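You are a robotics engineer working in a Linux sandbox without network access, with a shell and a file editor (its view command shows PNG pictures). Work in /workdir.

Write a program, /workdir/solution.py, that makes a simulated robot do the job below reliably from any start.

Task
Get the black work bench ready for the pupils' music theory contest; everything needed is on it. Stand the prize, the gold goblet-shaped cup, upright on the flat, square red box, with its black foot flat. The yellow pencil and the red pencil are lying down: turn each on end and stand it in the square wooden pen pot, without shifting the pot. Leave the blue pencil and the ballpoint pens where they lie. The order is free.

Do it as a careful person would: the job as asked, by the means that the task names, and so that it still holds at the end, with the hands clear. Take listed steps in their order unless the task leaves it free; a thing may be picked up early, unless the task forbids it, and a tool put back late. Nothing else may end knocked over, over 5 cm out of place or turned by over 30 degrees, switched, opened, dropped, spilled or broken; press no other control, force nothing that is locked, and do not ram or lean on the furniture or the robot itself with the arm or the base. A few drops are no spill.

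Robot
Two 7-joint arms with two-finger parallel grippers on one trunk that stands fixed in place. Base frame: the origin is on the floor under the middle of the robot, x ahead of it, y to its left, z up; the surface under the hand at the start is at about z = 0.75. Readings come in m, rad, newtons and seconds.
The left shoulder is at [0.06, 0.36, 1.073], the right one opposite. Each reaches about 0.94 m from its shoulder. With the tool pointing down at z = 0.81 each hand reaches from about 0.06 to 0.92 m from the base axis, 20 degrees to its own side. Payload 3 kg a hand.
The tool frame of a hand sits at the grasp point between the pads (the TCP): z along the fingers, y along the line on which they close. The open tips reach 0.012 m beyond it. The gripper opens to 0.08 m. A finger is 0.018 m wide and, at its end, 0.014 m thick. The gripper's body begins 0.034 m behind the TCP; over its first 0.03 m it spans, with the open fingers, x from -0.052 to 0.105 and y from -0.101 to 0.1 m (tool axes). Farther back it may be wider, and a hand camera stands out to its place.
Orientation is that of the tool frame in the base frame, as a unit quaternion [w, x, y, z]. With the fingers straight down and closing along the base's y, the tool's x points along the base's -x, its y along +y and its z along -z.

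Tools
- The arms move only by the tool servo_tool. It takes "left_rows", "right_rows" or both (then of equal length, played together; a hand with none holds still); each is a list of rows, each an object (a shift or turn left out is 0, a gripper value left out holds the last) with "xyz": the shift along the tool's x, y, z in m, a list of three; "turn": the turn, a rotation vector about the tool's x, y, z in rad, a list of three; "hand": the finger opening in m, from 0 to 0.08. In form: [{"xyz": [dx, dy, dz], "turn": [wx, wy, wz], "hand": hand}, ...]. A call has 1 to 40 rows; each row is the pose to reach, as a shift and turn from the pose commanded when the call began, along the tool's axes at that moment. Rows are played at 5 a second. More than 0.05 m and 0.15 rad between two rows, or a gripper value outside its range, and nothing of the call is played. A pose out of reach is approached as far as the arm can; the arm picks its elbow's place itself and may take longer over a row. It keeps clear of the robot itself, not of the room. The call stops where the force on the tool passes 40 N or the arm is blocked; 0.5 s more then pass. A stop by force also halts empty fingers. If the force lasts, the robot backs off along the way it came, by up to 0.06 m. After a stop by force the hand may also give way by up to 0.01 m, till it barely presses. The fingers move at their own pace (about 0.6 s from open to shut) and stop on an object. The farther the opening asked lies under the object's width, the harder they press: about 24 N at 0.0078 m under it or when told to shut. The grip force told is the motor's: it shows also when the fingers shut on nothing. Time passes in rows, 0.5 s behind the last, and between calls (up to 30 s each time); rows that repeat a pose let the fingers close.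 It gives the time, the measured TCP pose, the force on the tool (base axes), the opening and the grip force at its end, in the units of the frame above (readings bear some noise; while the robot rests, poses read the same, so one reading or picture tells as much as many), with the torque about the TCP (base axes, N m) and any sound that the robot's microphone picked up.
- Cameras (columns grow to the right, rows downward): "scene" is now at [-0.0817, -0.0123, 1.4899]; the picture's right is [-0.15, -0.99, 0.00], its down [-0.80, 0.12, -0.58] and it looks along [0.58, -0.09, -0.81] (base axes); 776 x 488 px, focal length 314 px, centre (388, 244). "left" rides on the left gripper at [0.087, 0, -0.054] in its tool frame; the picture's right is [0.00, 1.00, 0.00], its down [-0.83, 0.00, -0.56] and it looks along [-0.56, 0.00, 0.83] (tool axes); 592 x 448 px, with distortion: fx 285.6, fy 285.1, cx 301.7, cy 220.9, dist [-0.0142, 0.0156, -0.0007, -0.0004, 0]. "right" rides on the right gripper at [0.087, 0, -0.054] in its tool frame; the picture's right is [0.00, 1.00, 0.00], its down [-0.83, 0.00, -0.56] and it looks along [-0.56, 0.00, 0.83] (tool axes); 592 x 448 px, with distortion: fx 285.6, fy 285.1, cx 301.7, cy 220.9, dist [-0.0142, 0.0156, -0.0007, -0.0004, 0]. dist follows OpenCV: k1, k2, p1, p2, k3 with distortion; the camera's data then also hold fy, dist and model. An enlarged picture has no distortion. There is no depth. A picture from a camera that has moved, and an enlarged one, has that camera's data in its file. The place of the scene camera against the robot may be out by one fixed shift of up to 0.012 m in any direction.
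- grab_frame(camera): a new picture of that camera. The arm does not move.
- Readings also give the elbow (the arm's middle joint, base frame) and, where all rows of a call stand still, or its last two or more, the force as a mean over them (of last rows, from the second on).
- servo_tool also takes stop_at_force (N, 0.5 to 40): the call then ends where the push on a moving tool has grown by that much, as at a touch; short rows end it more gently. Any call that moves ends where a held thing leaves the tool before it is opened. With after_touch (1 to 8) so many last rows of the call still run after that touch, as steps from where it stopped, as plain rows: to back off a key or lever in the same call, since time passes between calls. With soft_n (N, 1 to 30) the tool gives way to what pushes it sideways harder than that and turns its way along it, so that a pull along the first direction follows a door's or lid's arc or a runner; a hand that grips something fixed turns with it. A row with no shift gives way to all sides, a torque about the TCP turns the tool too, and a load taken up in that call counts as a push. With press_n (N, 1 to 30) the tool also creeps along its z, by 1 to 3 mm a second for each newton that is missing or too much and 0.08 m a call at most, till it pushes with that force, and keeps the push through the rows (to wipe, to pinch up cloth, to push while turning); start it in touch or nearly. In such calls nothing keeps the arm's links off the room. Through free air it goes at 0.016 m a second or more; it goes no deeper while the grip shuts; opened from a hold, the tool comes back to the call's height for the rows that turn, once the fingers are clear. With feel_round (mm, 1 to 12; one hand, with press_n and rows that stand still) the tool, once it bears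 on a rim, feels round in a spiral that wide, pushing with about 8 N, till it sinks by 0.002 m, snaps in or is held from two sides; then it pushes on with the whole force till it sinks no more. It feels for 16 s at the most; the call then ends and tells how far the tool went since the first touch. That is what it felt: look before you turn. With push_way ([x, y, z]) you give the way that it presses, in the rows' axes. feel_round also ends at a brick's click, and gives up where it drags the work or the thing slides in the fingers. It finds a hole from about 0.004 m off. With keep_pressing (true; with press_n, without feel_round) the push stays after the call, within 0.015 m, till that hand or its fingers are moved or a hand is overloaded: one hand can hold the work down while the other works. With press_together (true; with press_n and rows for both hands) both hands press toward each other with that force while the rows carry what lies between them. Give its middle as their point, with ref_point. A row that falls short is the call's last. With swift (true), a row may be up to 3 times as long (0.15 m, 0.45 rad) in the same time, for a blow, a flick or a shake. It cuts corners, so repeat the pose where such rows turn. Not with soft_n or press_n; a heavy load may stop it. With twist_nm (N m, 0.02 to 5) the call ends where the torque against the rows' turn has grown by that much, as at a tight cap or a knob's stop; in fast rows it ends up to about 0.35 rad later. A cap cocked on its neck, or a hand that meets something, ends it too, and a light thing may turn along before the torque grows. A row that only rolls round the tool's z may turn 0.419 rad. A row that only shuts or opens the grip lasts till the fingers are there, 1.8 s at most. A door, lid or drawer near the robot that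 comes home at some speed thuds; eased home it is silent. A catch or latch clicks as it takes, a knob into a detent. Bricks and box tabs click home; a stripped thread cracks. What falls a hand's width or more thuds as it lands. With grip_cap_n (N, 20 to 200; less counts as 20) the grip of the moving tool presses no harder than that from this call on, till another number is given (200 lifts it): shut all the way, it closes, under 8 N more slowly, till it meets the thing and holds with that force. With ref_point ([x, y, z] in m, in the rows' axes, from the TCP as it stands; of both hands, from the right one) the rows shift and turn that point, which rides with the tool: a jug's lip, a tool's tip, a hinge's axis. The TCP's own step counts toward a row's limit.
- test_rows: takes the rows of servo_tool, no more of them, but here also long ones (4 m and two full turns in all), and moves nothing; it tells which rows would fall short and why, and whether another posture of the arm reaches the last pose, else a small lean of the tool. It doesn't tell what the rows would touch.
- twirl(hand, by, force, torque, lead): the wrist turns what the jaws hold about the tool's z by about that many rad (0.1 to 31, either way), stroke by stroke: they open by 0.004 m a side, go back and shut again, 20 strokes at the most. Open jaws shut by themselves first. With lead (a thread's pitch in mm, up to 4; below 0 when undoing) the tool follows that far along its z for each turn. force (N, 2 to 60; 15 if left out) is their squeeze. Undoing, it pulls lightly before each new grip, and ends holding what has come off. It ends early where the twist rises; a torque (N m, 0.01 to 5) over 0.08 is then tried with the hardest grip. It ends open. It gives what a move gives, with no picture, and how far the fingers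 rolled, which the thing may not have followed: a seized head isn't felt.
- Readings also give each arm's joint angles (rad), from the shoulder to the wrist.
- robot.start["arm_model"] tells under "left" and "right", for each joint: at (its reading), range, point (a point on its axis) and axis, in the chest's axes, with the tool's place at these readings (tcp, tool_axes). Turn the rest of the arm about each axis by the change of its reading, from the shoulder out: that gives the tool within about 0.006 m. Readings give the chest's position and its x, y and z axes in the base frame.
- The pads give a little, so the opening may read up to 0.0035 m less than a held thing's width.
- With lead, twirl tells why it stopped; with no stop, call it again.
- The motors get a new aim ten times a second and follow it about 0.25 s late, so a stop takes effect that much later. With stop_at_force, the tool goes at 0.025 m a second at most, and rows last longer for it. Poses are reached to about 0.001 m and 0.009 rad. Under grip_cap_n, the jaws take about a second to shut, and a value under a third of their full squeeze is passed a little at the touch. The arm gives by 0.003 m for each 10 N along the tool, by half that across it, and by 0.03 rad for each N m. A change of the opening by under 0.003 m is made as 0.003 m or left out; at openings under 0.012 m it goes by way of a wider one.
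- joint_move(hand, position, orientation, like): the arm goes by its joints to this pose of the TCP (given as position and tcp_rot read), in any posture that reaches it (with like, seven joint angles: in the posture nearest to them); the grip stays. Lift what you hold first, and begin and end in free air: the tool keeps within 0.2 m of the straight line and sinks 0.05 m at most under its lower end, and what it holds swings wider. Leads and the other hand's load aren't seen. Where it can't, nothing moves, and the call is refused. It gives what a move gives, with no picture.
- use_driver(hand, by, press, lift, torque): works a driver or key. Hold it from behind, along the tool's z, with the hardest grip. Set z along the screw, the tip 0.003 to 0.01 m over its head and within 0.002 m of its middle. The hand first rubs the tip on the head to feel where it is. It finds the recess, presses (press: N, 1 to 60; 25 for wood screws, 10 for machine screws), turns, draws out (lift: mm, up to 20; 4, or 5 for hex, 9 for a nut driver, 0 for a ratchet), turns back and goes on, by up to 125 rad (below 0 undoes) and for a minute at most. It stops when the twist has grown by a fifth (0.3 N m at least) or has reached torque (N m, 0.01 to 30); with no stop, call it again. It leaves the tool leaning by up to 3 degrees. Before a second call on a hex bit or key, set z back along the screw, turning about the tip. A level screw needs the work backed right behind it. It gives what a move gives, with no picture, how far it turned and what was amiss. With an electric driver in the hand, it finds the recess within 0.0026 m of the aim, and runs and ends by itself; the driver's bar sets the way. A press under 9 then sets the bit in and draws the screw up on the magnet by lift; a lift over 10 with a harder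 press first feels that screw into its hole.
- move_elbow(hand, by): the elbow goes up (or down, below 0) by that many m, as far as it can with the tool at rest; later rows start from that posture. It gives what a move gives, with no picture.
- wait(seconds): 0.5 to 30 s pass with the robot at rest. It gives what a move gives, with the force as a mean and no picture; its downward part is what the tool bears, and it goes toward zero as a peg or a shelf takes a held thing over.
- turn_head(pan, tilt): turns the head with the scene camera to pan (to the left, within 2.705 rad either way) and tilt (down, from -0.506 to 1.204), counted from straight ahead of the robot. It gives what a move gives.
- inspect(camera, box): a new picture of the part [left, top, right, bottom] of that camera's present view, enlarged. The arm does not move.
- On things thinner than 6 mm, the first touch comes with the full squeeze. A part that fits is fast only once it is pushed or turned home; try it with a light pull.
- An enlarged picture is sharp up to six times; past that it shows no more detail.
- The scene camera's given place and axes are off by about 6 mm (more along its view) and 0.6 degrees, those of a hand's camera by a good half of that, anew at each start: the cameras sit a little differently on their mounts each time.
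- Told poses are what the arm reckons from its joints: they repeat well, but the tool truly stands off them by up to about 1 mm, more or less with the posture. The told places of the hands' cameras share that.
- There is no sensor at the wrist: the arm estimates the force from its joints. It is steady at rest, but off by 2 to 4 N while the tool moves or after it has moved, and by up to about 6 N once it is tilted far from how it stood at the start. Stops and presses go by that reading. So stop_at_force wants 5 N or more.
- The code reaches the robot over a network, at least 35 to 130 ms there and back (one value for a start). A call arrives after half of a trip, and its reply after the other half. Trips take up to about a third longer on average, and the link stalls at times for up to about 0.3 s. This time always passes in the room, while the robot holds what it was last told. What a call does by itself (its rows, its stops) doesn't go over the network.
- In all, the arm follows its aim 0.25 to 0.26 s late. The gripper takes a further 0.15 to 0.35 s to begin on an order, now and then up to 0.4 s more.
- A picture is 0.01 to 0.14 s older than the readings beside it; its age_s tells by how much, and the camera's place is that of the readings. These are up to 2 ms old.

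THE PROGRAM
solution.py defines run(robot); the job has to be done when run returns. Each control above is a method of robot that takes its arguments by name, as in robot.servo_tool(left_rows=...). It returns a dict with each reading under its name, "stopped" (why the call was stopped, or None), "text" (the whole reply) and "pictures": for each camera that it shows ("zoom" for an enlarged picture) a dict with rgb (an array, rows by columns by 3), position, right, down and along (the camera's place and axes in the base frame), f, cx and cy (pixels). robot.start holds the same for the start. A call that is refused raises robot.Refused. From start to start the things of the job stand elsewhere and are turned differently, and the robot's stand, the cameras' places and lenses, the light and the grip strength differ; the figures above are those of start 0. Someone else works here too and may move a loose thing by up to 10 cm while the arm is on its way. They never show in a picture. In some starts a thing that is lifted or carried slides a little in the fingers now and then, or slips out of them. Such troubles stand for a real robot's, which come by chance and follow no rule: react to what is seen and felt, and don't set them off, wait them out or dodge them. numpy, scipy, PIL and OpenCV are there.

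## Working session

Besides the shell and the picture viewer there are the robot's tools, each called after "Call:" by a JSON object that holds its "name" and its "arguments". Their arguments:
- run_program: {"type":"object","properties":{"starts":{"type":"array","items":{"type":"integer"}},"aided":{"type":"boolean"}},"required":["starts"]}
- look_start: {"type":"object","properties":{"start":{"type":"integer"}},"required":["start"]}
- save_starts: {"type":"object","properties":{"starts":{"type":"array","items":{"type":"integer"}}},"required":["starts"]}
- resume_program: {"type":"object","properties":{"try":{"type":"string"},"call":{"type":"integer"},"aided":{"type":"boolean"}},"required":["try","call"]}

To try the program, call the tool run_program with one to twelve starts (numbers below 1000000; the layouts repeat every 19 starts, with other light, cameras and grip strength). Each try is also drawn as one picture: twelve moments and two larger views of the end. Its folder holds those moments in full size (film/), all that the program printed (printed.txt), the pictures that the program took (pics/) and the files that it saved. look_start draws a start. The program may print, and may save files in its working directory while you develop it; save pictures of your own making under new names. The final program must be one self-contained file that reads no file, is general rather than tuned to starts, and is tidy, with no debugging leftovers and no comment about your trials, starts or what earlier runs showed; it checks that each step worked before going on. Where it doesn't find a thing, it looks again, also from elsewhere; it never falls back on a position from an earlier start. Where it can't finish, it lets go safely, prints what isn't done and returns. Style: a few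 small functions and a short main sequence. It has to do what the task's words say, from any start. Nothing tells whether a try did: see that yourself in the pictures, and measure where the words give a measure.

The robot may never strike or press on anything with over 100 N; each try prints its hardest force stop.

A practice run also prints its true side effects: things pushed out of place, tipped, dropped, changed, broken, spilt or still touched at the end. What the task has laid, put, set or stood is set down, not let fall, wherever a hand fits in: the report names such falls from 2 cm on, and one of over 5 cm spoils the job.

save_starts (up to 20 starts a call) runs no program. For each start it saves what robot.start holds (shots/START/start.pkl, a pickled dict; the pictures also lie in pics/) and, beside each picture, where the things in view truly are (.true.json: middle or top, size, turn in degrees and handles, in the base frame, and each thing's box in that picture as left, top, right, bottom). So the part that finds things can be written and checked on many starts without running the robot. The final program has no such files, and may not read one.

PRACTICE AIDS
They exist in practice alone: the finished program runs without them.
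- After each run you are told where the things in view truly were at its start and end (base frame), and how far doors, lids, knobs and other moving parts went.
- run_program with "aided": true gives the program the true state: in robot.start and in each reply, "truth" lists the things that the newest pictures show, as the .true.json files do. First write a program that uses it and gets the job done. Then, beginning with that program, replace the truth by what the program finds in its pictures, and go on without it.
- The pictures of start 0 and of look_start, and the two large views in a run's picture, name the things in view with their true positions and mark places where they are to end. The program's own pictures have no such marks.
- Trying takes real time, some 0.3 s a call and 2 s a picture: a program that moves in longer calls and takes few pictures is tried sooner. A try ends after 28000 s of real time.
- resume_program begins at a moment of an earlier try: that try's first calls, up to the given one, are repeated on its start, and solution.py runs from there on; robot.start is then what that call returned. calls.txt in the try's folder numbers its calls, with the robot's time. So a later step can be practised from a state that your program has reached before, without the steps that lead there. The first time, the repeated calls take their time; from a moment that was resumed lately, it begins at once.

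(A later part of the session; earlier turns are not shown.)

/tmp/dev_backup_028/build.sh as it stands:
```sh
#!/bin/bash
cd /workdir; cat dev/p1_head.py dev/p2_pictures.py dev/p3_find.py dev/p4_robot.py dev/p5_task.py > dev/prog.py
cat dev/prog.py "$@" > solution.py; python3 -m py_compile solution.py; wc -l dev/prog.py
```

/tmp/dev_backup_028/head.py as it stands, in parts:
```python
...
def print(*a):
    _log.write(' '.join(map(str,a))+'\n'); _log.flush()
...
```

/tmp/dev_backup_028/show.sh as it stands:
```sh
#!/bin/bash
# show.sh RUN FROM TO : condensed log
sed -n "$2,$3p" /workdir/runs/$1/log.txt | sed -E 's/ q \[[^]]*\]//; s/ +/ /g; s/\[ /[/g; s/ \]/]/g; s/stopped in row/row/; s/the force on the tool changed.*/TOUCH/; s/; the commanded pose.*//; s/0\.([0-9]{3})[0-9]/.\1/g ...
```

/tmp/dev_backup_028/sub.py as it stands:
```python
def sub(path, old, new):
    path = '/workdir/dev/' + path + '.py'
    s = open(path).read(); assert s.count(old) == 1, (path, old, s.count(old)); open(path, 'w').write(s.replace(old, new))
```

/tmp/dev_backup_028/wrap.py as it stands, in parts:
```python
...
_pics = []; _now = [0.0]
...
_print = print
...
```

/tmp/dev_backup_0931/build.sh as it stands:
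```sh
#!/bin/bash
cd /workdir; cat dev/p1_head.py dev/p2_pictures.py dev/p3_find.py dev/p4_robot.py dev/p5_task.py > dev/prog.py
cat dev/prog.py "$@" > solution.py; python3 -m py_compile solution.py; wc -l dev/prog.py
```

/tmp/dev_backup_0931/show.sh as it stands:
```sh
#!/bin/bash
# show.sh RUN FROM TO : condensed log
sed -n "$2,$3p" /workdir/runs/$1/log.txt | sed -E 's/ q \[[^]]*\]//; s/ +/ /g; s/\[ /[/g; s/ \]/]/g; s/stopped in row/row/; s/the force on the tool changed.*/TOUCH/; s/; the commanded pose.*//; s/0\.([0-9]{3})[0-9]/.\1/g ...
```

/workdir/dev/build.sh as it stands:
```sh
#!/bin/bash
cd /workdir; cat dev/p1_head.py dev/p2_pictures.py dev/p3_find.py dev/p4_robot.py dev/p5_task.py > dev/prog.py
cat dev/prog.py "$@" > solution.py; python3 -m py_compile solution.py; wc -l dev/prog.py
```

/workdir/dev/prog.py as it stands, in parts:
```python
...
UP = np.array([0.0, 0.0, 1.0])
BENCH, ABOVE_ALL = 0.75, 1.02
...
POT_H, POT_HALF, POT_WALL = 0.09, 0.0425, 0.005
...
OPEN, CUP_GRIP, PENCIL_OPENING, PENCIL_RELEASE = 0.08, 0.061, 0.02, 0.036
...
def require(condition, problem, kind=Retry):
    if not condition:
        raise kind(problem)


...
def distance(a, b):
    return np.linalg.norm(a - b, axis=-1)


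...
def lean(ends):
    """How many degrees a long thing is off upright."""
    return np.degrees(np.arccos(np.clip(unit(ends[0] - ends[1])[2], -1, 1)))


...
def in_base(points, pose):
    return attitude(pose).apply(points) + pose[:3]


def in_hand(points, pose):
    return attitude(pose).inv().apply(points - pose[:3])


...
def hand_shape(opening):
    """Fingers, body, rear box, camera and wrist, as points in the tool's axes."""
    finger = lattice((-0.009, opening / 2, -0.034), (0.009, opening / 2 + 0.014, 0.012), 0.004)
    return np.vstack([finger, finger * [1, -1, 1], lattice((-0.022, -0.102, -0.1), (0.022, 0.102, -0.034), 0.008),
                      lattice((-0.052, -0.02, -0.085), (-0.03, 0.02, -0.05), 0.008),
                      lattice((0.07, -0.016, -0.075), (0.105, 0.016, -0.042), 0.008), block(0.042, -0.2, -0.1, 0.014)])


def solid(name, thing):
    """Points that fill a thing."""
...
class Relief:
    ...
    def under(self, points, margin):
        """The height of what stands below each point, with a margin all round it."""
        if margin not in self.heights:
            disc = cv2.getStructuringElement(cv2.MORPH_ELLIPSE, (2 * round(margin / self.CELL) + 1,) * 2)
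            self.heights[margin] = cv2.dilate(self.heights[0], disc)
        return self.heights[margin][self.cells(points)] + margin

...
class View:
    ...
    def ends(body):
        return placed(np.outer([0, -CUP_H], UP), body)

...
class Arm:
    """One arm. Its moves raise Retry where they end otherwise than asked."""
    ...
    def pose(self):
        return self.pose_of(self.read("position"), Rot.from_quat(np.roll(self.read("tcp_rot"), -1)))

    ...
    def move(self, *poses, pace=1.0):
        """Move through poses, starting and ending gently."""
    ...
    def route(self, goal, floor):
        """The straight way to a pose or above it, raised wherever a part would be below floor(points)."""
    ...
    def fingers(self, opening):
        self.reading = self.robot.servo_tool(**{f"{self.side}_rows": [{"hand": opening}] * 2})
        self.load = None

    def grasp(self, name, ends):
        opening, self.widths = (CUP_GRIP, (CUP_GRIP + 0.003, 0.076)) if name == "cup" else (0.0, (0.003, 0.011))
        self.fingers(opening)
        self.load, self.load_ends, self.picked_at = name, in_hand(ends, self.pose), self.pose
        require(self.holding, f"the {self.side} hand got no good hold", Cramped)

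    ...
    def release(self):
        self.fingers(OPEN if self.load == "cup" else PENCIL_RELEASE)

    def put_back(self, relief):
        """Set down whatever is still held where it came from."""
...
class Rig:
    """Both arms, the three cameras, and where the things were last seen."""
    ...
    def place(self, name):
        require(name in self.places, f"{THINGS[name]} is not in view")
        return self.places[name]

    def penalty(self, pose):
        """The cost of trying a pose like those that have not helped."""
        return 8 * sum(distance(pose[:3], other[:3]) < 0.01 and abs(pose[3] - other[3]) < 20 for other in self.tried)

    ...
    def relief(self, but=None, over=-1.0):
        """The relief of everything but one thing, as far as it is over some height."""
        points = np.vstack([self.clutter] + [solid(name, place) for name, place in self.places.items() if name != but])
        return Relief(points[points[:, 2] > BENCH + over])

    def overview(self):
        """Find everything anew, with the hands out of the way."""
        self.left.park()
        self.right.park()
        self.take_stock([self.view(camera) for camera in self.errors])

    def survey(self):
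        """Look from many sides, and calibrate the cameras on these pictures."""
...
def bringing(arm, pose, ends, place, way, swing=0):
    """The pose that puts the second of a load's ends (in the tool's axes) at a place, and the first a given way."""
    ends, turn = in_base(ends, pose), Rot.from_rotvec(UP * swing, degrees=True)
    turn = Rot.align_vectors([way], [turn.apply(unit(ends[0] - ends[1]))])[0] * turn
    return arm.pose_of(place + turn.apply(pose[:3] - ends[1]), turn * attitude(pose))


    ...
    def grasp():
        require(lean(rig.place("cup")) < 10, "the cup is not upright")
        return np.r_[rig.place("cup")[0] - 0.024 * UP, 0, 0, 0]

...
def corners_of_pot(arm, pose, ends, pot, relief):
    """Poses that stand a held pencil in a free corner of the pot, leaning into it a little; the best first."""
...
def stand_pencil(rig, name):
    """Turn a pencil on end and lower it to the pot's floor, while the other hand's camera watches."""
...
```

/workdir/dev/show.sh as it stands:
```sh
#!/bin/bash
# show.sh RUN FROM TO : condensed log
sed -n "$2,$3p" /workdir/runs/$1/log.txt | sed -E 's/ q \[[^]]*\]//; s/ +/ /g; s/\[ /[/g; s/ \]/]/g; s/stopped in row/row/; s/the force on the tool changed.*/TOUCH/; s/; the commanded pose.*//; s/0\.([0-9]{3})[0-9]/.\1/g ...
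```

```bash
cd /workdir; dev/show.sh 036_start20 300 341 | grep -v "box\|cup\|yellow"; echo; dev/show.sh 036_start20 372 400 | grep -v "box\|cup\|yellow"
```

```text
321 488.0 l 16 [.529 .168 1.0105] [-12.5 -35. -0.1] F [2.4, 0.1, 0.8] w .019 0.1 
 see 107 red [.566 .160 .827] lean 42 hd 167 126/154/157 ERR [-8. 2. 11.] 168/96 0.3s
 see 107 pot [.588 .130 0.795] yaw 91.8 87/51/56 ERR [-0. 1. 0.] 1/0 0.1s
325 494.5 l 22 [0.529 .168 .911] [-12.5 -34.9 -0.1] F [2.9, -1.2, 1.0] w .019 0.1 7 
 see 110 red [.564 .160 0.829] lean 41 hd 167 122/149/131 ERR [-9. 2. 12.] 168/96 0.3s
 see 110 pot [.588 .131 0.795] yaw 91.4 75/44/54 ERR [-0. 1. 0.] 1/0 0.1s
329 496.7 l 3 [0.528 .169 .911] [-13.1 -34.9 -0.1] F [2.6, -1.4, 0.3] w .019 0.0 
330 499.4 l 10 [.527 .169 .872] [-13.1 -34.9 -0.1] F [2.0, -1.1, 2.1] w .019 0.0 7 
331 500.8 l 2 [.527 .169 .872] [-13.1 -35.1 0.4] F [1.5, -0.9, 1.5] w .006 30.1 
332 test 12 ok
333 506.3 l 24 [.555 0.162 1.0007] [104.1 -78.6 -1.3] F [0.4, -1.3, 1.1] w .006 30.0 
 see 113 red [.560 .146 .930] lean 12 hd 110 136/83/157 ERR [-1. 1. 7.] 112/85 0.3s
 see 113 pot [.585 .146 0.795] yaw 93.8 81/8/60 ERR [-0. -0. 0.] 3/0 0.1s
337 test 12 ok
338 508.8 l 4 [.551 .179 1.0144] [105.4 -69.2 -2.3] F [0.3, 0.0, 0.0] w .006 30.3 
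 see 116 red [.553 .176 .941] lean 6 hd 132 122/127/152 ERR [-2. 1. 7.] 143/91 0.3s
 see 116 pot [.586 .146 0.795] yaw 92.9 81/34/60 ERR [0. -0. 0.] 3/0 0.1s
342 test 12 ok
343 511.1 l 3 [.553 .175 1.0161] [104.8 -67.3 -1.2] F [1.5, -0.3, 1.1] w .006 30.1 
344 516.1 l 20 [.554 .176 .926] [104.9 -66.7 -1.4] F [1.0, -1.6, 2.8] w .006 30.1 7 
345 518.4 l 29 [.555 .176 .915] [104.9 -66.7 -1.4] F [1.8, -0.4, 1.2] w .006 30.3 7 row 9 (left hand): TOUCH
346 519.6 l 22 [.555 .176 .915] [104.9 -66.7 -1.4] F [2.5, -1.3, 2.1] w .006 30.3 7 row 3 (left hand): TOUCH
347 521.0 l 2 [.555 .176 .915] [104.9 -66.7 -1.4] F [2.6, -1.1, 1.7] w .035 0.1 
348 523.0 l 7 [.539 .229 .938] [104.9 -66.7 -1.4] F [0.5, -1.8, 0.5] w .035 0.1 
349 525.4 l 9 [.539 .229 1.1199] [104.9 -66.6 -1.3] F [0.2, 0.0, 0.8] w .035 0.1 
350 529.4 l 0 [.659 .359 1.13] [-90.1 4.8 -0.1] F [0.0, -1.0, -1.1] w .035 0.0 
351 531.7 r 0 [.659 -.360 1.1295] [89.9 5.2 0.2] F [0.3, -0.7, 0.7] w .080 0.0 
352 532.9 r 3 [.659 -.359 1.1299] [89.9 4.7 -0.3] F [-1.5, -0.6, -0.1] w .080 0.1 
 see 119 pot [.586 .149 0.795] yaw 94.4 80/67/40 0.1s
 see 119 red [.551 0.174 .849] lean 6 hd -165 103/89/37 ERR [-1. 1. 14.] -163/95 0.3s
356 537.1 r 11 [.666 -.090 1.1403] [90.2 0.1 0.2] F [0.1, -2.1, 1.1] w .080 0.0 
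357 test 8 ok
358 test 20 ok
359 538.8 l 2 [0.66 .359 1.1302] [-90. 5. 0.] F [1.9, 0.9, -0.3] w .019 0.0 
360 543.2 l 19 [.544 .172 1.0542] [15.4 -35.1 0.2] F [3.8, -0.9, 0.6] w .019 0.0 
 see 122 red [0.551 .172 .847] lean 5 hd -173 96/152/166 ERR [-1. -0. 12.] -163/95 0.3s
 see 122 pot [.586 0.147 0.795] yaw 92.5 81/66/59 ERR [0. 0. 0.] 3/0 0.1s
364 545.6 l 4 [.544 .171 1.0549] [7.3 -35.1 0.] F [3.1, -0.5, 0.2] w .019 0.0 
365 551.2 l 23 [.544 .171 .953] [7.4 -34.8 0.] F [3.6, -0.6, 1.3] w .019 0.0 7 

 see 137 red [.571 .159 .817] lean 50 hd 138 122/117/50/110/91/26/63/28/99 ERR [-7. 6. 9.] 138/66 1.9s
403 618.6 r 11 [.665 -.116 1.1397] [89.8 0.2 0.] F [-1.4, -0.8, -0.3] w .080 0.1 
404 test 8 ok
405 test 20 ok
406 620.3 l 2 [0.661 .360 1.1286] [-90.2 5.1 0.3] F [1.1, -0.1, -0.2] w .019 0.0 
407 623.3 l 12 [.533 .193 1.0005] [-41.9 -10. -0.3] F [-0.3, -1.0, 0.7] w .019 0.1 
 see 140 red [.572 .158 .817] lean 51 hd 139 117/123/108 ERR [-6. 6. 9.] 138/66 0.3s
 see 140 pot [0.586 .147 0.795] yaw 92.9 88/80/55 ERR [-0. 1. 0.] 3/0 0.1s
411 625.6 l 3 [.533 .192 1.0009] [-41.4 -10.2 0.2] F [0.2, -0.5, 0.3] w .019 0.1 
412 631.2 l 23 [.534 0.192 .898] [-41. -10. -0.2] F [1.1, 0.4, 0.8] w .019 0.1 7 
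 see 143 red [.573 .158 .814] lean 50 hd 138 98/153/114 ERR [-6. 6. 6.] 138/66 0.3s
 see 143 pot [.585 0.148 0.795] yaw 92.8 64/63/56 ERR [-1. 1. 0.] 3/0 0.1s
416 633.5 l 3 [.536 .192 .898] [-42. -9.6 0.3] F [0.3, -0.5, 0.1] w .019 0.0 
417 636.3 l 11 [.536 .192 .857] [-42.6 -10. -0.2] F [1.2, 0.2, 0.9] w .019 0.1 7 
418 637.7 l 2 [.536 .192 .857] [-43.1 -10. -0.3] F [1.2, 0.4, 0.6] w .006 30.1 
419 test 12 ok
420 644.0 l 28 [.551 .178 1.008] [105. -61.7 -2.2] F [-0.1, -0.4, 0.7] w .006 30.1 
 see 146 red [.560 .156 .930] lean 15 hd 114 143/144/162 ERR [-0. 1. 6.] 114/100 0.3s
 see 146 pot [.584 .152 0.795] yaw 92.8 83/47/56 ERR [0. -0. 0.] 3/0 0.1s
424 test 12 ok
425 646.5 l 4 [.549 .187 1.0236] [104.7 -50. -1.9] F [1.2, -1.3, 1.6] w .006 29.6 
 see 149 red [.554 .180 .944] lean 5 hd 127 134/138/149 ERR [-1. 1. 7.] 132/94 0.3s
 see 149 pot [.583 .152 0.795] yaw 93.3 79/69/59 ERR [-0. -0. 0.] 3/0 0.1s
429 test 12 ok
430 648.9 l 3 [.548 .184 1.0218] [105.1 -48.4 -1.8] F [1.7, 0.1, 1.6] w .006 31.1 
431 654.0 l 21 [.547 .184 .931] [105. -48.1 -1.6] F [1.0, -1.0, 3.0] w .006 29.9 7 
432 656.1 l 29 [.548 .184 .921] [105. -48.1 -1.6] F [1.7, -0.8, 1.7] w .006 30.0 7 row 8 (left hand): TOUCH
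433 657.2 l 22 [.547 .184 .921] [105. -48.1 -1.6] F [1.9, -0.5, 1.3] w .006 30.1 7 row 3 (left hand): TOUCH
```

```bash
cd /workdir; grep -n "w 0.03[56]\|w 0.012\|w 0.011" runs/036_start1/log.txt | grep " l 2 " | head -8 | cut -c1-100; dev/show.sh 036_start1 62 102 | grep -v "box\|cup\|yellow\|test"
```

```text
45:52 94.5 l 2 [0.5556 0.1686 0.8743] [-75.   85.7   1.6] F [0.2, 2.7, 1.2] w 0.0119 0.1 q [-2.3 -0.
46:53 95.9 l 2 [0.5556 0.1686 0.8743] [-75.   85.7   1.6] F [0.2, 2.7, 1.2] w 0.0357 0.1 q [-2.3 -0.
85:94 156.8 l 2 [0.5613 0.1516 0.8991] [104.8 -49.2  -0.7] F [-1.3, 1.6, 3.3] w 0.036 0.0 q [-0.8  0
137:150 252.3 l 2 [0.5558 0.1651 0.9104] [105.  -59.9  -2.3] F [0.9, 3.2, 3.2] w 0.0364 0.0 q [-2.1 
164:177 290.1 l 2 [0.5494 0.1709 0.9821] [-48.7 -34.5  -0. ] F [-2.1, -0.4, 1.8] w 0.0119 0.1 q [-0.
165:178 291.5 l 2 [0.5494 0.1709 0.9821] [-48.7 -34.5  -0. ] F [-2.2, -0.4, 1.8] w 0.036 0.1 q [-0.4
212:231 375.1 l 2 [0.5578 0.1656 0.9143] [-75.  -13.7   1.5] F [-1.2, -1.7, 2.8] w 0.0364 0.0 q [-1.
245:265 425.0 l 2 [0.5567 0.1617 0.9016] [105.2 -46.8  -3.2] F [-0.2, 2.0, 2.4] w 0.036 0.2 q [-0.7 
67 119.2 l 16 [.548 .178 1.041] [-4.1 -34.9 0.] F [-1.3, 1.7, 1.1] w .019 0.0 
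 see 23 red [.556 .166 0.837] lean 14 hd 117 42/114/121 ERR [-0. 4. 3.] 122/99 0.3s
 see 23 pot [.589 .131 0.795] yaw -0.4 36/58/45 ERR [-0. 2. 0.] 0/0 0.1s
71 123.0 l 11 [0.551 .179 1.0404] [-63.5 -35. 0.1] F [-1.8, -0.9, 2.2] w .019 0.0 
72 128.9 l 24 [.550 .178 .933] [-63. -35. 0.1] F [-0.2, -1.0, -0.2] w .019 0.1 7 
 see 26 red [.555 .166 .838] lean 15 hd 117 34/144/124 ERR [-2. 4. 5.] 122/99 0.3s
 see 26 pot [.590 .130 0.795] yaw 0.5 32/31/45 ERR [0. 1. 0.] 0/0 0.1s
76 131.2 l 3 [.548 .179 .933] [-63.5 -35. 0.1] F [1.1, -0.9, 0.0] w .019 0.1 
77 133.8 l 10 [.547 .179 0.895] [-63.5 -35. 0.1] F [-1.5, -0.3, 1.3] w .019 0.1 7 
78 135.3 l 2 [0.548 .179 0.895] [-63.4 -35.2 -0.4] F [-1.3, 0.4, 1.5] w 0.008 39.6 
80 142.1 l 30 [.557 .163 1.0005] [104.9 -53.3 -2.2] F [0.9, 3.7, 3.7] w 0.008 38.7 
 see 29 red [.558 .167 .940] lean 7 hd 126 99/151/108 ERR [-1. 4. 3.] 129/87 0.3s
 see 29 pot [.589 .129 0.795] yaw -0.1 34/53/51 ERR [-0. -1. 0.] 0/0 0.1s
85 144.5 l 3 [.561 .150 1.0038] [105.3 -49.9 -1.6] F [1.3, 3.3, 4.1] w 0.008 39.1 
 see 32 red [.561 .157 .944] lean 4 hd 141 98/153/115 ERR [-2. 2. 5.] 147/90 0.3s
 see 32 pot [.589 .129 0.795] yaw -0.3 34/54/51 ERR [-0. -0. 0.] 0/0 0.1s
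90 146.9 l 3 [0.561 .152 1.0017] [104.7 -49.2 -0.7] F [0.9, 3.1, 4.7] w 0.008 39.5 
91 151.9 l 20 [.561 .151 .912] [104.7 -49.2 -0.7] F [0.6, 2.5, 2.8] w 0.008 38.7 7 
92 154.3 l 29 [.561 .151 .899] [104.7 -49.2 -0.7] F [-1.7, 1.9, 3.5] w 0.008 39.0 7 row 9 (left hand): TOUCH
93 155.4 l 20 [.561 .151 .899] [104.7 -49.2 -0.7] F [-1.8, 1.8, 4.3] w 0.008 38.3 7 row 2 (left hand): TOUCH
94 156.8 l 2 [.561 .151 .899] [104.8 -49.2 -0.7] F [-1.3, 1.6, 3.3] w 0.036 0.0 
95 158.8 l 7 [.548 .195 .938] [104.8 -49.2 -0.7] F [0.2, 2.6, 3.8] w 0.036 0.2 
96 161.2 l 9 [.548 .195 1.1198] [104.7 -49.1 -0.6] F [1.0, 0.9, 3.0] w 0.036 0.1 
97 165.4 l 0 [.660 0.36 1.1306] [-90.2 5. 0.2] F [-0.3, 0.2, 2.7] w 0.036 0.1 
98 166.6 l 3 [.660 0.36 1.129] [-89.8 5. -0.2] F [0.6, 0.7, 3.5] w 0.036 0.0 
99 168.6 r 0 [.659 -.359 1.1299] [89.9 5. -0.2] F [0.5, -0.8, 0.7] w .080 0.0 
 see 35 pot [.588 0.133 0.795] yaw -0.2 37/69/30 0.1s
 see 35 red [.570 .129 .803] lean 52 hd 134 62/112/0 ERR [-13. -7. -5.] 135/63 0.3s
103 171.0 l 0 [0.66 .360 1.1302] [-89.8 5. -0.2] F [0.3, 1.2, 2.0] w 0.036 0.1 
104 172.2 l 3 [.659 0.36 1.1301] [-90.2 5. 0.3] F [1.5, 0.6, 1.9] w 0.036 0.1 
105 173.0 r 0 [.659 -.360 1.1301] [89.9 4.9 0.] F [0.8, -1.5, 0.2] w .080 0.1 
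106 176.6 l 15 [0.52 .149 1.1299] [0.1 5. 0.1] F [0.0, 0.0, 2.9] w 0.036 0.0 
108 180.4 l 15 [.679 .159 1.0995] [-80.1 -30. -0.4] F [-0.3, -2.3, 2.1] w 0.036 0.0 
110 184.2 l 15 [.759 .139 1.1203] [-165.1 -30.2 -0.] F [1.0, 0.3, 2.4] w 0.036 0.0 
112 187.8 l 14 [.659 .359 1.13] [-89.9 5.1 0.1] F [-0.6, 0.1, 3.5] w 0.036 0.0 
```

```bash
cd /workdir; cat > dev/exp3.py <<'E'

# ---- experiment
def run(robot):
    r = robot.servo_tool(left_rows=[{"xyz": [0, 0, 0.0002], "hand": 0.036}])
    print(r["t"], r["left_grip_width"])
    for k in range(10):
        for t in r.get("truth") or []:
            if t["name"] == "pencil" and "centre" in t and t["centre"][2] > 0.78 and t["centre"][0] < 0.61:
                print(k, t["centre"], t["yaw"], t["tilt"], t.get("size"))
        r = robot.grab_frame(camera="scene")
E
dev/build.sh dev/exp3.py
```

```text
915 dev/prog.py
```

Call:
{"name": "resume_program", "arguments": {"try": "031_start70020", "call": 154, "aided": true}}

```text
start 70020: the program ran to its end; ended at 253 s after 11 calls; force stops 0; side effects: none; picture: runs/037_start70020/film.png
truly, at the start (base frame, m): cup trophy middle [0.444, -0.221, 0.85], turned -68.0 degrees; medal box middle [0.608, -0.102, 0.767], turned 148.0 degrees; pencil middle [0.76, 0.202, 0.754], turned -6.0 degrees; pen pot top [0.59, 0.08, 0.755], turned 0.0 degrees; pencil middle [0.76, 0.167, 0.754], turned -2.0 degrees; battery tester test key middle [0.713, -0.17, 0.774], slid to -0.0 (shut 0.0, open 0.003); mobile phone home key middle [0.716, -0.307, 0.759], slid to -0.0 (shut 0.0, open 0.001); battery tester middle [0.748, -0.17, 0.761], turned -90.0 degrees; label printer power key middle [0.724, -0.444, 0.776], slid to -0.0 (shut 0.0, open 0.003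); mobile phone middle [0.78, -0.3, 0.754], turned -84.0 degrees; label printer letter z key middle [0.749, -0.442, 0.776], slid to -0.0 (shut 0.0, open 0.003); pen pot middle [0.59, 0.08, 0.795], turned 0.0 degrees; battery tester bay spring middle [0.78, -0.145, 0.768], slid to -0.0 (shut 0.0, open 0.003); label printer letter a key middle [0.767, -0.437, 0.776], slid to -0.0 (shut 0.0, open 0.003); label printer letter x key middle [0.749, -0.459, 0.776], slid to -0.0 (shut 0.0, open 0.003); label printer clear key middle [0.724, -0.49, 0.776], slid to -0.0 (shut 0.0, open 0.003)
truly, at the end (base frame, m): cup trophy middle [0.604, -0.102, 0.885], turned -68.0 degrees; medal box middle [0.608, -0.102, 0.767], turned 148.0 degrees; pencil middle [0.623, 0.113, 0.835], turned -146.0 degrees; pencil middle [0.583, 0.087, 0.808], turned 135.0 degrees; pen pot middle [0.59, 0.08, 0.795], turned 0.0 degrees; air conditioner remote battery cover middle [0.704, -0.01, 0.78], turned to 0.0 degrees (shut 0.0, open 115.0); pencil middle [0.76, 0.132, 0.754], turned 2.0 degrees; air conditioner remote cooler key middle [0.752, 0.006, 0.774], slid to -0.0 (shut 0.0, open 0.003); air conditioner remote timer key middle [0.752, -0.026, 0.774], slid to -0.0 (shut 0.0, open 0.003); air conditioner remote warmer key middle [0.776, 0.006, 0.774], slid to -0.0 (shut 0.0, open 0.003); air conditioner remote middle [0.77, -0.01, 0.761], turned -90.0 degrees; air conditioner remote swing key middle [0.776, -0.026, 0.774], slid to -0.0 (shut 0.0, open 0.003); air conditioner remote power key middle [0.8, 0.006, 0.774], slid to -0.0 (shut 0.0, open 0.003); air conditioner remote mode key middle [0.8, -0.026, 0.774], slid to -0.0 (shut 0.0, open 0.003); battery tester test key middle [0.713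, -0.17, 0.774], slid to -0.0 (shut 0.0, open 0.003); battery tester bay spring middle [0.78, -0.145, 0.768], slid to -0.0 (shut 0.0, open 0.003)
truly, parts that move: battery tester test key slides from 0 (shut) to 3 (open) mm: -0 at the start, -0 to -0 on the way, -0 at the end; mobile phone home key slides from 0 (shut) to 1 (open) mm: -0 at the start, -0 to -0 on the way, -0 at the end; label printer power key slides from 0 (shut) to 3 (open) mm: -0 at the start, -0 to -0 on the way, -0 at the end; label printer letter z key slides from 0 (shut) to 3 (open) mm: -0 at the start, -0 to -0 on the way, -0 at the end; battery tester bay spring slides from 0 (shut) to 3 (open) mm: -0 at the start, -0 to -0 on the way, -0 at the end; label printer letter a key slides from 0 (shut) to 3 (open) mm: -0 at the start, -0 to -0 on the way, -0 at the end; label printer letter x key slides from 0 (shut) to 3 (open) mm: -0 at the start, -0 to -0 on the way, -0 at the end; label printer clear key slides from 0 (shut) to 3 (open) mm: -0 at the start, -0 to -0 on the way, -0 at the end
252.7 0.036
0 [0.583, 0.087, 0.808] 135.0 71 [0.16, 0.007, 0.008]
1 [0.583, 0.087, 0.808] 135.0 71 [0.16, 0.007, 0.008]
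2 [0.583, 0.087, 0.808] 135.0 71 [0.16, 0.007, 0.008]
3 [0.583, 0.087, 0.808] 135.0 71 [0.16, 0.007, 0.008]
4 [0.583, 0.087, 0.808] 135.0 71 [0.16, 0.007, 0.008]
5 [0.583, 0.087, 0.808] 135.0 71 [0.16, 0.007, 0.008]
6 [0.583, 0.087, 0.808] 135.0 71 [0.16, 0.007, 0.008]
7 [0.583, 0.087, 0.808] 135.0 71 [0.16, 0.007, 0.008]
8 [0.583, 0.087, 0.808] 135.0 71 [0.16, 0.007, 0.008]
9 [0.583, 0.087, 0.808] 135.0 71 [0.16, 0.007, 0.008]
```

```bash
cd /workdir; cp -r dev /tmp/dev_backup_037; python3 - <<'E'
import sys; sys.path.insert(0,'dev')
from sub import sub
sub('p1_head','''def heading(way):''','''def alike(pose, other, gap, angle):
    return distance(pose[:3], other[:3]) < gap and distance(pose[3:], other[3:]) < angle


def heading(way):''')
sub('p1_head','''OPEN, CUP_GRIP, PENCIL_OPENING, PENCIL_RELEASE = 0.08, 0.061, 0.02, 0.036
''','''OPEN, CUP_GRIP = 0.08, 0.061
PENCIL_LOOSE, PENCIL_OPENING, PENCIL_RELEASE = 0.012, 0.02, 0.036
''')
sub('p4_robot','''        """Whether the arm could go through these poses from where it is."""
''','''        """Whether the arm could go through these poses from where it is, short of the ends of its yaw range."""
        if any(abs(pose[3] + 50 * self.sign) > 165 for pose in poses):
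            return False
''')
sub('p4_robot','''        """Go to a pose or above it, with the hand and its load just clear of all that stands on the way."""
        path = self.route(goal, lambda points: np.maximum(relief.under(points, margin), BENCH + margin))
        self.move(*path, pace=0.6 if self.load == "cup" else 1.0)
''','''        """Lift, then go to a pose or above it, with the hand and its load just clear of all that stands on the way."""
        path = self.route(goal, lambda points: np.maximum(relief.under(points, margin), BENCH + margin))
        for part in (path[:1], path[1:]):
            self.move(*part, pace=0.6 if self.load == "cup" else 1.0)
''')
sub('p4_robot','''        self.fingers(OPEN if self.load == "cup" else PENCIL_RELEASE)
''','''        """Let go; of a pencil in two steps, so that it tips gently against its support and its foot stays put."""
        for opening in [OPEN] if self.load == "cup" else [PENCIL_LOOSE, PENCIL_RELEASE]:
            self.fingers(opening)
''')
sub('p4_robot','''        return 8 * sum(distance(pose[:3], other[:3]) < 0.01 and abs(pose[3] - other[3]) < 20 for other in self.tried)''',
'''        return 8 * sum(alike(pose[:4], other[:4], 0.01, 20) for other in self.tried)''')
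sub('p4_robot','''            if distance(goal[:3], before[:3]) < 0.01 and distance(goal[3:], before[3:]) < 6:''','''            if alike(goal, before, 0.01, 6):''')
sub('p5_task','''        require(distance(grasp[:3], before[:3]) < 0.015, f"the planned''','''        require(alike(grasp, before, 0.015, 15), f"the planned''')
sub('p5_task','''def corners_of_pot(arm, pose, ends, pot, relief):''','''def corners_of_pot(rig, arm, pose, ends, relief):''')
sub('p5_task','''    options, hand, pencil = [], hand_shape(PENCIL_RELEASE), solid("pencil", ends)
''','''    options, pot, hand, pencil = [], rig.place("pot"), hand_shape(PENCIL_RELEASE), solid("pencil", ends)
''')
sub('p5_task','''        goal = bringing(arm, pose, ends, pot[:3] + 0.024 * out + POT_WALL * UP, UP + 0.055 * out, yaw - pose[3])
''','''        foot = pot[:3] + 0.026 * out + POT_WALL * UP
        goal = bringing(arm, pose, ends, foot, UP + 0.05 * out, yaw - pose[3])
''')
sub('p5_task','''            if room >= 0.004:
                options.append((awkward / 8 + swing / 60 - out[0] - 600 * room - 6 * there, goal))
''','''            cost = awkward / 8 + swing / 60 + rig.penalty(np.r_[foot, 0]) - out[0] - 600 * room - 6 * there
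            if room >= 0.004:
                options.append((cost, goal))
''')
sub('p5_task','''corners_of_pot(arm, pose, in_hand(ends, pose), rig.place("pot"), relief)''','''corners_of_pot(rig, arm, pose, in_hand(ends, pose), relief)''')
sub('p5_task','''corners_of_pot(arm, arm.pose, arm.load_ends, rig.place("pot"), rig.relief(but=name))''','''corners_of_pot(rig, arm, arm.pose, arm.load_ends, rig.relief(but=name))''')
sub('p5_task','''    arm.release()
    arm.move(arm.pose + np.r_[attitude''','''    rig.tried.append(np.r_[in_base(arm.load_ends, goal)[1], 0])
    arm.release()
    arm.move(arm.pose + np.r_[attitude''')
E
cat > dev/tip.py <<'E'

# ---- stress test: stand the red pencil tip down in the near-left corner, over and over
import random as _random
_find_cup = find_cup
_rng = _random.Random()
_grasps = pencil_grasps
def pencil_grasps(rig, arm, pencil, relief, tall):
    for cost, (ends, *style) in _grasps(rig, arm, pencil, relief, tall):
        yield cost + (100 if lean(pencil) > 80 and ends[0, 0] < ends[1, 0] else 0) + _rng.uniform(0, 3), (ends, *style)
def _penalty(self, pose):
    d = pose[:2] - self.place('pot')[:2]
    return (0 if d[0] < 0 < d[1] else 20) if len(pose) == 4 else 0
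Rig.penalty = _penalty
_alike = alike
def alike(a, b, gap, angle):
    return _alike(a, b, gap, 70 if angle == 15 else angle)
_info = {}; _rel = Arm.release
def _release(self):
    _info['hand'] = np.round(self.pose[3:5]); e = in_base(self.load_ends, self.pose); _info['hd'] = round(heading(e[0] - e[1])); _info['foot'] = round(1000 * (e[1, 2] - BENCH))
    _rel(self)
Arm.release = _release
def _run(robot):
    rig = Rig(robot); rig.survey()
    for k in range(12):
        _info.clear()
        try:
            stand_pencil(rig, 'red'); rig.overview()
            p = rig.place('red')
            _print(_info.get('hand'), 'ft', _info.get('foot'), 'L%.0f' % lean(p), [t['centre'] for t in _pics[-3]['truth'] if t['name'] == 'pencil' and t['centre'][2] > 0.78])
            if lean(p) > 25: rig.survey()
        except Retry as problem:
            _print('x', str(problem)[:50])
            for arm in (rig.left, rig.right):
                arm.put_back(rig.relief(but=arm.load))
            rig.survey()

def find_cup(views, last, held):
    return last if last is not None else _find_cup(views, last, held)
E
dev/build.sh dev/wrap.py dev/tip.py; awk 'length>120' dev/prog.py
```

```text
928 dev/prog.py
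```

Call:
{"name": "run_program", "arguments": {"starts": [1,20,39,58], "aided": true}}

```text
start 1: the program ran to its end; ended at 797 s after 517 calls; force stops 0; side effects: none; picture: runs/038_start1/film.png
truly, at the start (base frame, m): cup trophy middle [0.494, -0.011, 0.85], turned -154.0 degrees; medal box middle [0.541, -0.335, 0.767], turned 4.0 degrees; pencil middle [0.76, 0.252, 0.754], turned -6.0 degrees; pencil middle [0.76, 0.217, 0.754], turned -2.0 degrees; battery tester test key middle [0.713, -0.12, 0.774], slid to -0.0 (shut 0.0, open 0.003); pen pot middle [0.59, 0.13, 0.795], turned 0.0 degrees; battery tester middle [0.748, -0.12, 0.761], turned -90.0 degrees; battery tester bay spring middle [0.78, -0.095, 0.768], slid to -0.0 (shut 0.0, open 0.003); mobile phone home key middle [0.716, -0.257, 0.759], slid to -0.0 (shut 0.0, open 0.001); air conditioner remote battery cover middle [0.704, 0.04, 0.78], turned to 0.0 degrees (shut 0.0, open 115.0); mobile phone middle [0.78, -0.25, 0.754], turned -84.0 degrees; air conditioner remote timer key middle [0.752, 0.024, 0.774], slid to -0.0 (shut 0.0, open 0.003); air conditioner remote swing key middle [0.776, 0.024, 0.774], slid to -0.0 (shut 0.0, open 0.003); air conditioner remote mode key middle [0.8, 0.024, 0.774], slid to -0.0 (shut 0.0, open 0.003); air conditioner remote cooler key middle [0.752, 0.056, 0.774], slid to -0.0 (shut 0.0, open 0.003); air conditioner remote warmer key middle [0.776, 0.056, 0.774], slid to -0.0 (shut 0.0, open 0.003)
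truly, at the end (base frame, m): cup trophy middle [0.494, -0.011, 0.85], turned -154.0 degrees; medal box middle [0.541, -0.335, 0.767], turned 4.0 degrees; pencil middle [0.76, 0.252, 0.754], turned -6.0 degrees; pencil middle [0.556, 0.164, 0.835], turned 139.0 degrees; label printer power key middle [0.724, -0.394, 0.776], slid to -0.0 (shut 0.0, open 0.003); label printer letter z key middle [0.749, -0.392, 0.776], slid to -0.0 (shut 0.0, open 0.003); label printer letter x key middle [0.749, -0.409, 0.776], slid to -0.0 (shut 0.0, open 0.003); label printer clear key middle [0.724, -0.44, 0.776], slid to -0.0 (shut 0.0, open 0.003); label printer letter a key middle [0.767, -0.387, 0.776], slid to -0.0 (shut 0.0, open 0.003); label printer letter c key middle [0.749, -0.426, 0.776], slid to -0.0 (shut 0.0, open 0.003); label printer letter s key middle [0.767, -0.404, 0.776], slid to -0.0 (shut 0.0, open 0.003); label printer letter v key middle [0.749, -0.443, 0.776], slid to -0.0 (shut 0.0, open 0.003); label printer letter d key middle [0.767, -0.421, 0.776], slid to -0.0 (shut 0.0, open 0.003); label printer letter q key middle [0.785, -0.382, 0.776], slid to -0.0 (shut 0.0, open 0.003); label printer letter w key middle [0.785, -0.399, 0.776], slid to -0.0 (shut 0.0, open 0.003); label printer letter f key middle [0.767, -0.438, 0.776], slid to -0.0 (shut 0.0, open 0.003)
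truly, parts that move: battery tester test key slides from 0 (shut) to 3 (open) mm: -0 at the start, -0 to -0 on the way, -0 at the end; battery tester bay spring slides from 0 (shut) to 3 (open) mm: -0 at the start, -0 to -0 on the way, -0 at the end; mobile phone home key slides from 0 (shut) to 1 (open) mm: -0 at the start, -0 to -0 on the way, -0 at the end; air conditioner remote battery cover turns from 0 (shut) to 115 (open) degrees: 0 at the start, 0 to 0 on the way, 0 at the end; air conditioner remote timer key slides from 0 (shut) to 3 (open) mm: -0 at the start, -0 to -0 on the way, -0 at the end; air conditioner remote swing key slides from 0 (shut) to 3 (open) mm: -0 at the start, -0 to -0 on the way, -0 at the end; air conditioner remote mode key slides from 0 (shut) to 3 (open) mm: -0 at the start, -0 to -0 on the way, -0 at the end; air conditioner remote cooler key slides from 0 (shut) to 3 (open) mm: -0 at the start, -0 to -0 on the way, -0 at the end
[-60.  85.] ft 23 L18 [[0.557, 0.163, 0.834]]
x the planned grasp no longer fits the red pencil
[ 90. -21.] ft 21 L8 [[0.557, 0.163, 0.834]]
x stopped in row 5 (left hand): the held thing left 
[ 90. -21.] ft 21 L9 [[0.556, 0.163, 0.834]]
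[105. -47.] ft 23 L7 [[0.557, 0.163, 0.835]]
[105. -45.] ft 23 L9 [[0.557, 0.163, 0.834]]
[105. -47.] ft 22 L9 [[0.556, 0.163, 0.834]]
x stopped in row 4 (left hand): the held thing left 
x the hand has no room to stand the red pencil in th
[-75.  78.] ft 21 L9 [[0.557, 0.163, 0.834]]
[105. -45.] ft 23 L7 [[0.556, 0.164, 0.835]]

start 20: the program ran to its end; ended at 826 s after 518 calls; force stops 0; side effects: none; picture: runs/038_start20/film.png
truly, at the start (base frame, m): cup trophy middle [0.494, -0.011, 0.85], turned -154.0 degrees; medal box middle [0.541, -0.335, 0.767], turned 4.0 degrees; pencil middle [0.76, 0.252, 0.754], turned -6.0 degrees; pen pot top [0.59, 0.13, 0.755], turned 0.0 degrees; pencil middle [0.76, 0.217, 0.754], turned -2.0 degrees; pen pot middle [0.59, 0.13, 0.795], turned 0.0 degrees; battery tester test key middle [0.713, -0.12, 0.774], slid to -0.0 (shut 0.0, open 0.003); mobile phone home key middle [0.716, -0.257, 0.759], slid to -0.0 (shut 0.0, open 0.001); battery tester middle [0.748, -0.12, 0.761], turned -90.0 degrees; label printer power key middle [0.724, -0.394, 0.776], slid to -0.0 (shut 0.0, open 0.003); mobile phone middle [0.78, -0.25, 0.754], turned -84.0 degrees; label printer letter z key middle [0.749, -0.392, 0.776], slid to -0.0 (shut 0.0, open 0.003); label printer letter a key middle [0.767, -0.387, 0.776], slid to -0.0 (shut 0.0, open 0.003); label printer letter x key middle [0.749, -0.409, 0.776], slid to -0.0 (shut 0.0, open 0.003); label printer clear key middle [0.724, -0.44, 0.776], slid to -0.0 (shut 0.0, open 0.003); label printer letter q key middle [0.785, -0.382, 0.776], slid to -0.0 (shut 0.0, open 0.003)
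truly, at the end (base frame, m): cup trophy middle [0.494, -0.011, 0.85], turned -154.0 degrees; medal box middle [0.541, -0.335, 0.767], turned 4.0 degrees; pencil middle [0.76, 0.252, 0.754], turned -6.0 degrees; pen pot top [0.589, 0.131, 0.755], turned 2.0 degrees; pencil middle [0.599, 0.12, 0.811], turned 139.0 degrees; label printer power key middle [0.724, -0.394, 0.776], slid to -0.0 (shut 0.0, open 0.003); label printer letter z key middle [0.749, -0.392, 0.776], slid to -0.0 (shut 0.0, open 0.003); label printer letter x key middle [0.749, -0.409, 0.776], slid to -0.0 (shut 0.0, open 0.003); label printer clear key middle [0.724, -0.44, 0.776], slid to -0.0 (shut 0.0, open 0.003); label printer letter a key middle [0.767, -0.387, 0.776], slid to -0.0 (shut 0.0, open 0.003); label printer letter c key middle [0.749, -0.426, 0.776], slid to -0.0 (shut 0.0, open 0.003); label printer letter s key middle [0.767, -0.404, 0.776], slid to -0.0 (shut 0.0, open 0.003); label printer letter v key middle [0.749, -0.443, 0.776], slid to -0.0 (shut 0.0, open 0.003); label printer letter d key middle [0.767, -0.421, 0.776], slid to -0.0 (shut 0.0, open 0.003); label printer letter q key middle [0.785, -0.382, 0.776], slid to -0.0 (shut 0.0, open 0.003); label printer letter w key middle [0.785, -0.399, 0.776], slid to -0.0 (shut 0.0, open 0.003)
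truly, parts that move: battery tester test key slides from 0 (shut) to 3 (open) mm: -0 at the start, -0 to -0 on the way, -0 at the end; mobile phone home key slides from 0 (shut) to 1 (open) mm: -0 at the start, -0 to -0 on the way, -0 at the end; label printer power key slides from 0 (shut) to 3 (open) mm: -0 at the start, -0 to -0 on the way, -0 at the end; label printer letter z key slides from 0 (shut) to 3 (open) mm: -0 at the start, -0 to -0 on the way, -0 at the end; label printer letter a key slides from 0 (shut) to 3 (open) mm: -0 at the start, -0 to -0 on the way, -0 at the end; label printer letter x key slides from 0 (shut) to 3 (open) mm: -0 at the start, -0 to -0 on the way, -0 at the end; label printer clear key slides from 0 (shut) to 3 (open) mm: -0 at the start, -0 to -0 on the way, -0 at the end; label printer letter q key slides from 0 (shut) to 3 (open) mm: -0 at the start, -0 to -0 on the way, -0 at the end
[-75.  85.] ft 24 L8 [[0.557, 0.163, 0.834]]
x stopped in row 9 (left hand): the held thing left 
x stopped in row 8 (left hand): the held thing left 
[-75.  78.] ft 5 L6 [[0.557, 0.162, 0.835]]
x the red pencil did not reach the pot's floor
[105.  16.] ft 3 L7 [[0.557, 0.163, 0.835]]
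[105. -46.] ft 4 L9 [[0.557, 0.162, 0.835]]
[105. -48.] ft 3 L8 [[0.557, 0.162, 0.835]]
[105. -47.] ft 5 L9 [[0.557, 0.162, 0.835]]
[105. -47.] ft 5 L9 [[0.557, 0.162, 0.835]]
[105. -47.] ft 5 L9 [[0.555, 0.162, 0.835]]
x stopped in row 6 (left hand): the held thing left

start 39: the program ran to its end; ended at 730 s after 494 calls; force stops 0; side effects: none; picture: runs/038_start39/film.png
truly, at the start (base frame, m): cup trophy middle [0.494, -0.011, 0.85], turned -154.0 degrees; medal box middle [0.541, -0.335, 0.767], turned 4.0 degrees; pencil middle [0.76, 0.252, 0.754], turned -6.0 degrees; pencil middle [0.76, 0.217, 0.754], turned -2.0 degrees; mobile phone home key middle [0.716, -0.257, 0.759], slid to -0.0 (shut 0.0, open 0.001); label printer power key middle [0.724, -0.394, 0.776], slid to -0.0 (shut 0.0, open 0.003); pen pot middle [0.59, 0.13, 0.795], turned 0.0 degrees; battery tester test key middle [0.713, -0.12, 0.774], slid to -0.0 (shut 0.0, open 0.003); label printer letter z key middle [0.749, -0.392, 0.776], slid to -0.0 (shut 0.0, open 0.003); label printer letter a key middle [0.767, -0.387, 0.776], slid to -0.0 (shut 0.0, open 0.003); label printer letter x key middle [0.749, -0.409, 0.776], slid to -0.0 (shut 0.0, open 0.003); mobile phone middle [0.78, -0.25, 0.754], turned -84.0 degrees; label printer letter s key middle [0.767, -0.404, 0.776], slid to -0.0 (shut 0.0, open 0.003); label printer letter q key middle [0.785, -0.382, 0.776], slid to -0.0 (shut 0.0, open 0.003); label printer clear key middle [0.724, -0.44, 0.776], slid to -0.0 (shut 0.0, open 0.003); label printer letter c key middle [0.749, -0.426, 0.776], slid to -0.0 (shut 0.0, open 0.003)
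truly, at the end (base frame, m): cup trophy middle [0.494, -0.011, 0.85], turned -154.0 degrees; medal box middle [0.541, -0.335, 0.767], turned 4.0 degrees; pencil middle [0.76, 0.252, 0.754], turned -6.0 degrees; pencil middle [0.554, 0.164, 0.835], turned 131.0 degrees; label printer power key middle [0.724, -0.394, 0.776], slid to -0.0 (shut 0.0, open 0.003); label printer letter z key middle [0.749, -0.392, 0.776], slid to -0.0 (shut 0.0, open 0.003); label printer letter x key middle [0.749, -0.409, 0.776], slid to -0.0 (shut 0.0, open 0.003); label printer clear key middle [0.724, -0.44, 0.776], slid to -0.0 (shut 0.0, open 0.003); label printer letter a key middle [0.767, -0.387, 0.776], slid to -0.0 (shut 0.0, open 0.003); label printer letter c key middle [0.749, -0.426, 0.776], slid to -0.0 (shut 0.0, open 0.003); label printer letter s key middle [0.767, -0.404, 0.776], slid to -0.0 (shut 0.0, open 0.003); label printer letter v key middle [0.749, -0.443, 0.776], slid to -0.0 (shut 0.0, open 0.003); label printer letter d key middle [0.767, -0.421, 0.776], slid to -0.0 (shut 0.0, open 0.003); label printer letter q key middle [0.785, -0.382, 0.776], slid to -0.0 (shut 0.0, open 0.003); label printer letter w key middle [0.785, -0.399, 0.776], slid to -0.0 (shut 0.0, open 0.003); label printer letter f key middle [0.767, -0.438, 0.776], slid to -0.0 (shut 0.0, open 0.003)
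truly, parts that move: mobile phone home key slides from 0 (shut) to 1 (open) mm: -0 at the start, -0 to -0 on the way, -0 at the end; label printer power key slides from 0 (shut) to 3 (open) mm: -0 at the start, -0 to -0 on the way, -0 at the end; battery tester test key slides from 0 (shut) to 3 (open) mm: -0 at the start, -0 to -0 on the way, -0 at the end; label printer letter z key slides from 0 (shut) to 3 (open) mm: -0 at the start, -0 to -0 on the way, -0 at the end; label printer letter a key slides from 0 (shut) to 3 (open) mm: -0 at the start, -0 to -0 on the way, -0 at the end; label printer letter x key slides from 0 (shut) to 3 (open) mm: -0 at the start, -0 to -0 on the way, -0 at the end; label printer letter s key slides from 0 (shut) to 3 (open) mm: -0 at the start, -0 to -0 on the way, -0 at the end; label printer letter q key slides from 0 (shut) to 3 (open) mm: -0 at the start, -0 to -0 on the way, -0 at the end
x the red pencil is not in view
[105. -46.] ft 23 L7 [[0.557, 0.163, 0.835]]
[105. -45.] ft 24 L5 [[0.557, 0.163, 0.835]]
[105. -44.] ft 24 L7 [[0.556, 0.163, 0.835]]
[105. -45.] ft 23 L8 [[0.555, 0.163, 0.834]]
[105. -45.] ft 22 L7 [[0.555, 0.163, 0.835]]
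[105. -44.] ft 24 L6 [[0.555, 0.163, 0.835]]
[105. -44.] ft 24 L7 [[0.555, 0.163, 0.835]]
[105. -44.] ft 23 L7 [[0.555, 0.163, 0.835]]
[105. -45.] ft 24 L6 [[0.555, 0.164, 0.835]]
[105. -44.] ft 23 L8 [[0.555, 0.164, 0.835]]
[105. -44.] ft 23 L6 [[0.554, 0.164, 0.835]]

start 58: the program ran to its end; ended at 707 s after 480 calls; force stops 0; side effects: none; picture: runs/038_start58/film.png
truly, at the start (base frame, m): cup trophy middle [0.494, -0.011, 0.85], turned -154.0 degrees; medal box middle [0.541, -0.335, 0.767], turned 4.0 degrees; pencil middle [0.76, 0.252, 0.754], turned -6.0 degrees; pencil middle [0.76, 0.217, 0.754], turned -2.0 degrees; mobile phone home key middle [0.716, -0.257, 0.759], slid to -0.0 (shut 0.0, open 0.001); battery tester test key middle [0.713, -0.12, 0.774], slid to -0.0 (shut 0.0, open 0.003); pen pot middle [0.59, 0.13, 0.795], turned 0.0 degrees; label printer power key middle [0.724, -0.394, 0.776], slid to -0.0 (shut 0.0, open 0.003); battery tester middle [0.748, -0.12, 0.761], turned -90.0 degrees; mobile phone middle [0.78, -0.25, 0.754], turned -84.0 degrees; label printer letter z key middle [0.749, -0.392, 0.776], slid to -0.0 (shut 0.0, open 0.003); label printer letter a key middle [0.767, -0.387, 0.776], slid to -0.0 (shut 0.0, open 0.003); label printer letter x key middle [0.749, -0.409, 0.776], slid to -0.0 (shut 0.0, open 0.003); label printer letter q key middle [0.785, -0.382, 0.776], slid to -0.0 (shut 0.0, open 0.003); battery tester bay spring middle [0.78, -0.095, 0.768], slid to -0.0 (shut 0.0, open 0.003); label printer letter s key middle [0.767, -0.404, 0.776], slid to -0.0 (shut 0.0, open 0.003)
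truly, at the end (base frame, m): cup trophy middle [0.494, -0.011, 0.85], turned -154.0 degrees; medal box middle [0.541, -0.335, 0.767], turned 4.0 degrees; pencil middle [0.76, 0.252, 0.754], turned -6.0 degrees; pencil middle [0.556, 0.164, 0.835], turned 135.0 degrees; label printer power key middle [0.724, -0.394, 0.776], slid to -0.0 (shut 0.0, open 0.003); label printer letter z key middle [0.749, -0.392, 0.776], slid to -0.0 (shut 0.0, open 0.003); label printer letter x key middle [0.749, -0.409, 0.776], slid to -0.0 (shut 0.0, open 0.003); label printer clear key middle [0.724, -0.44, 0.776], slid to -0.0 (shut 0.0, open 0.003); label printer letter a key middle [0.767, -0.387, 0.776], slid to -0.0 (shut 0.0, open 0.003); label printer letter c key middle [0.749, -0.426, 0.776], slid to -0.0 (shut 0.0, open 0.003); label printer letter s key middle [0.767, -0.404, 0.776], slid to -0.0 (shut 0.0, open 0.003); label printer letter v key middle [0.749, -0.443, 0.776], slid to -0.0 (shut 0.0, open 0.003); label printer letter d key middle [0.767, -0.421, 0.776], slid to -0.0 (shut 0.0, open 0.003); label printer letter q key middle [0.785, -0.382, 0.776], slid to -0.0 (shut 0.0, open 0.003); label printer letter w key middle [0.785, -0.399, 0.776], slid to -0.0 (shut 0.0, open 0.003); label printer letter f key middle [0.767, -0.438, 0.776], slid to -0.0 (shut 0.0, open 0.003)
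truly, parts that move: mobile phone home key slides from 0 (shut) to 1 (open) mm: -0 at the start, -0 to -0 on the way, -0 at the end; battery tester test key slides from 0 (shut) to 3 (open) mm: -0 at the start, -0 to -0 on the way, -0 at the end; label printer power key slides from 0 (shut) to 3 (open) mm: -0 at the start, -0 to -0 on the way, -0 at the end; label printer letter z key slides from 0 (shut) to 3 (open) mm: -0 at the start, -0 to -0 on the way, -0 at the end; label printer letter a key slides from 0 (shut) to 3 (open) mm: -0 at the start, -0 to -0 on the way, -0 at the end; label printer letter x key slides from 0 (shut) to 3 (open) mm: -0 at the start, -0 to -0 on the way, -0 at the end; label printer letter q key slides from 0 (shut) to 3 (open) mm: -0 at the start, -0 to -0 on the way, -0 at the end; battery tester bay spring slides from 0 (shut) to 3 (open) mm: -0 at the start, -0 to -0 on the way, -0 at the end
[-75.  85.] ft 26 L8 [[0.557, 0.163, 0.834]]
[105. -45.] ft 23 L8 [[0.557, 0.163, 0.834]]
[105. -46.] ft 24 L7 [[0.557, 0.163, 0.835]]
[105. -44.] ft 23 L7 [[0.557, 0.164, 0.835]]
[105. -44.] ft 23 L9 [[0.557, 0.163, 0.834]]
[105. -46.] ft 23 L6 [[0.557, 0.163, 0.835]]
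[105. -44.] ft 24 L8 [[0.556, 0.163, 0.834]]
[105. -45.] ft 22 L8 [[0.556, 0.163, 0.834]]
[105. -45.] ft 22 L7 [[0.556, 0.163, 0.835]]
[105. -46.] ft 23 L7 [[0.556, 0.163, 0.834]]
[105. -45.] ft 23 L7 [[0.556, 0.164, 0.834]]
[105. -45.] ft 22 L7 [[0.556, 0.164, 0.835]]
```

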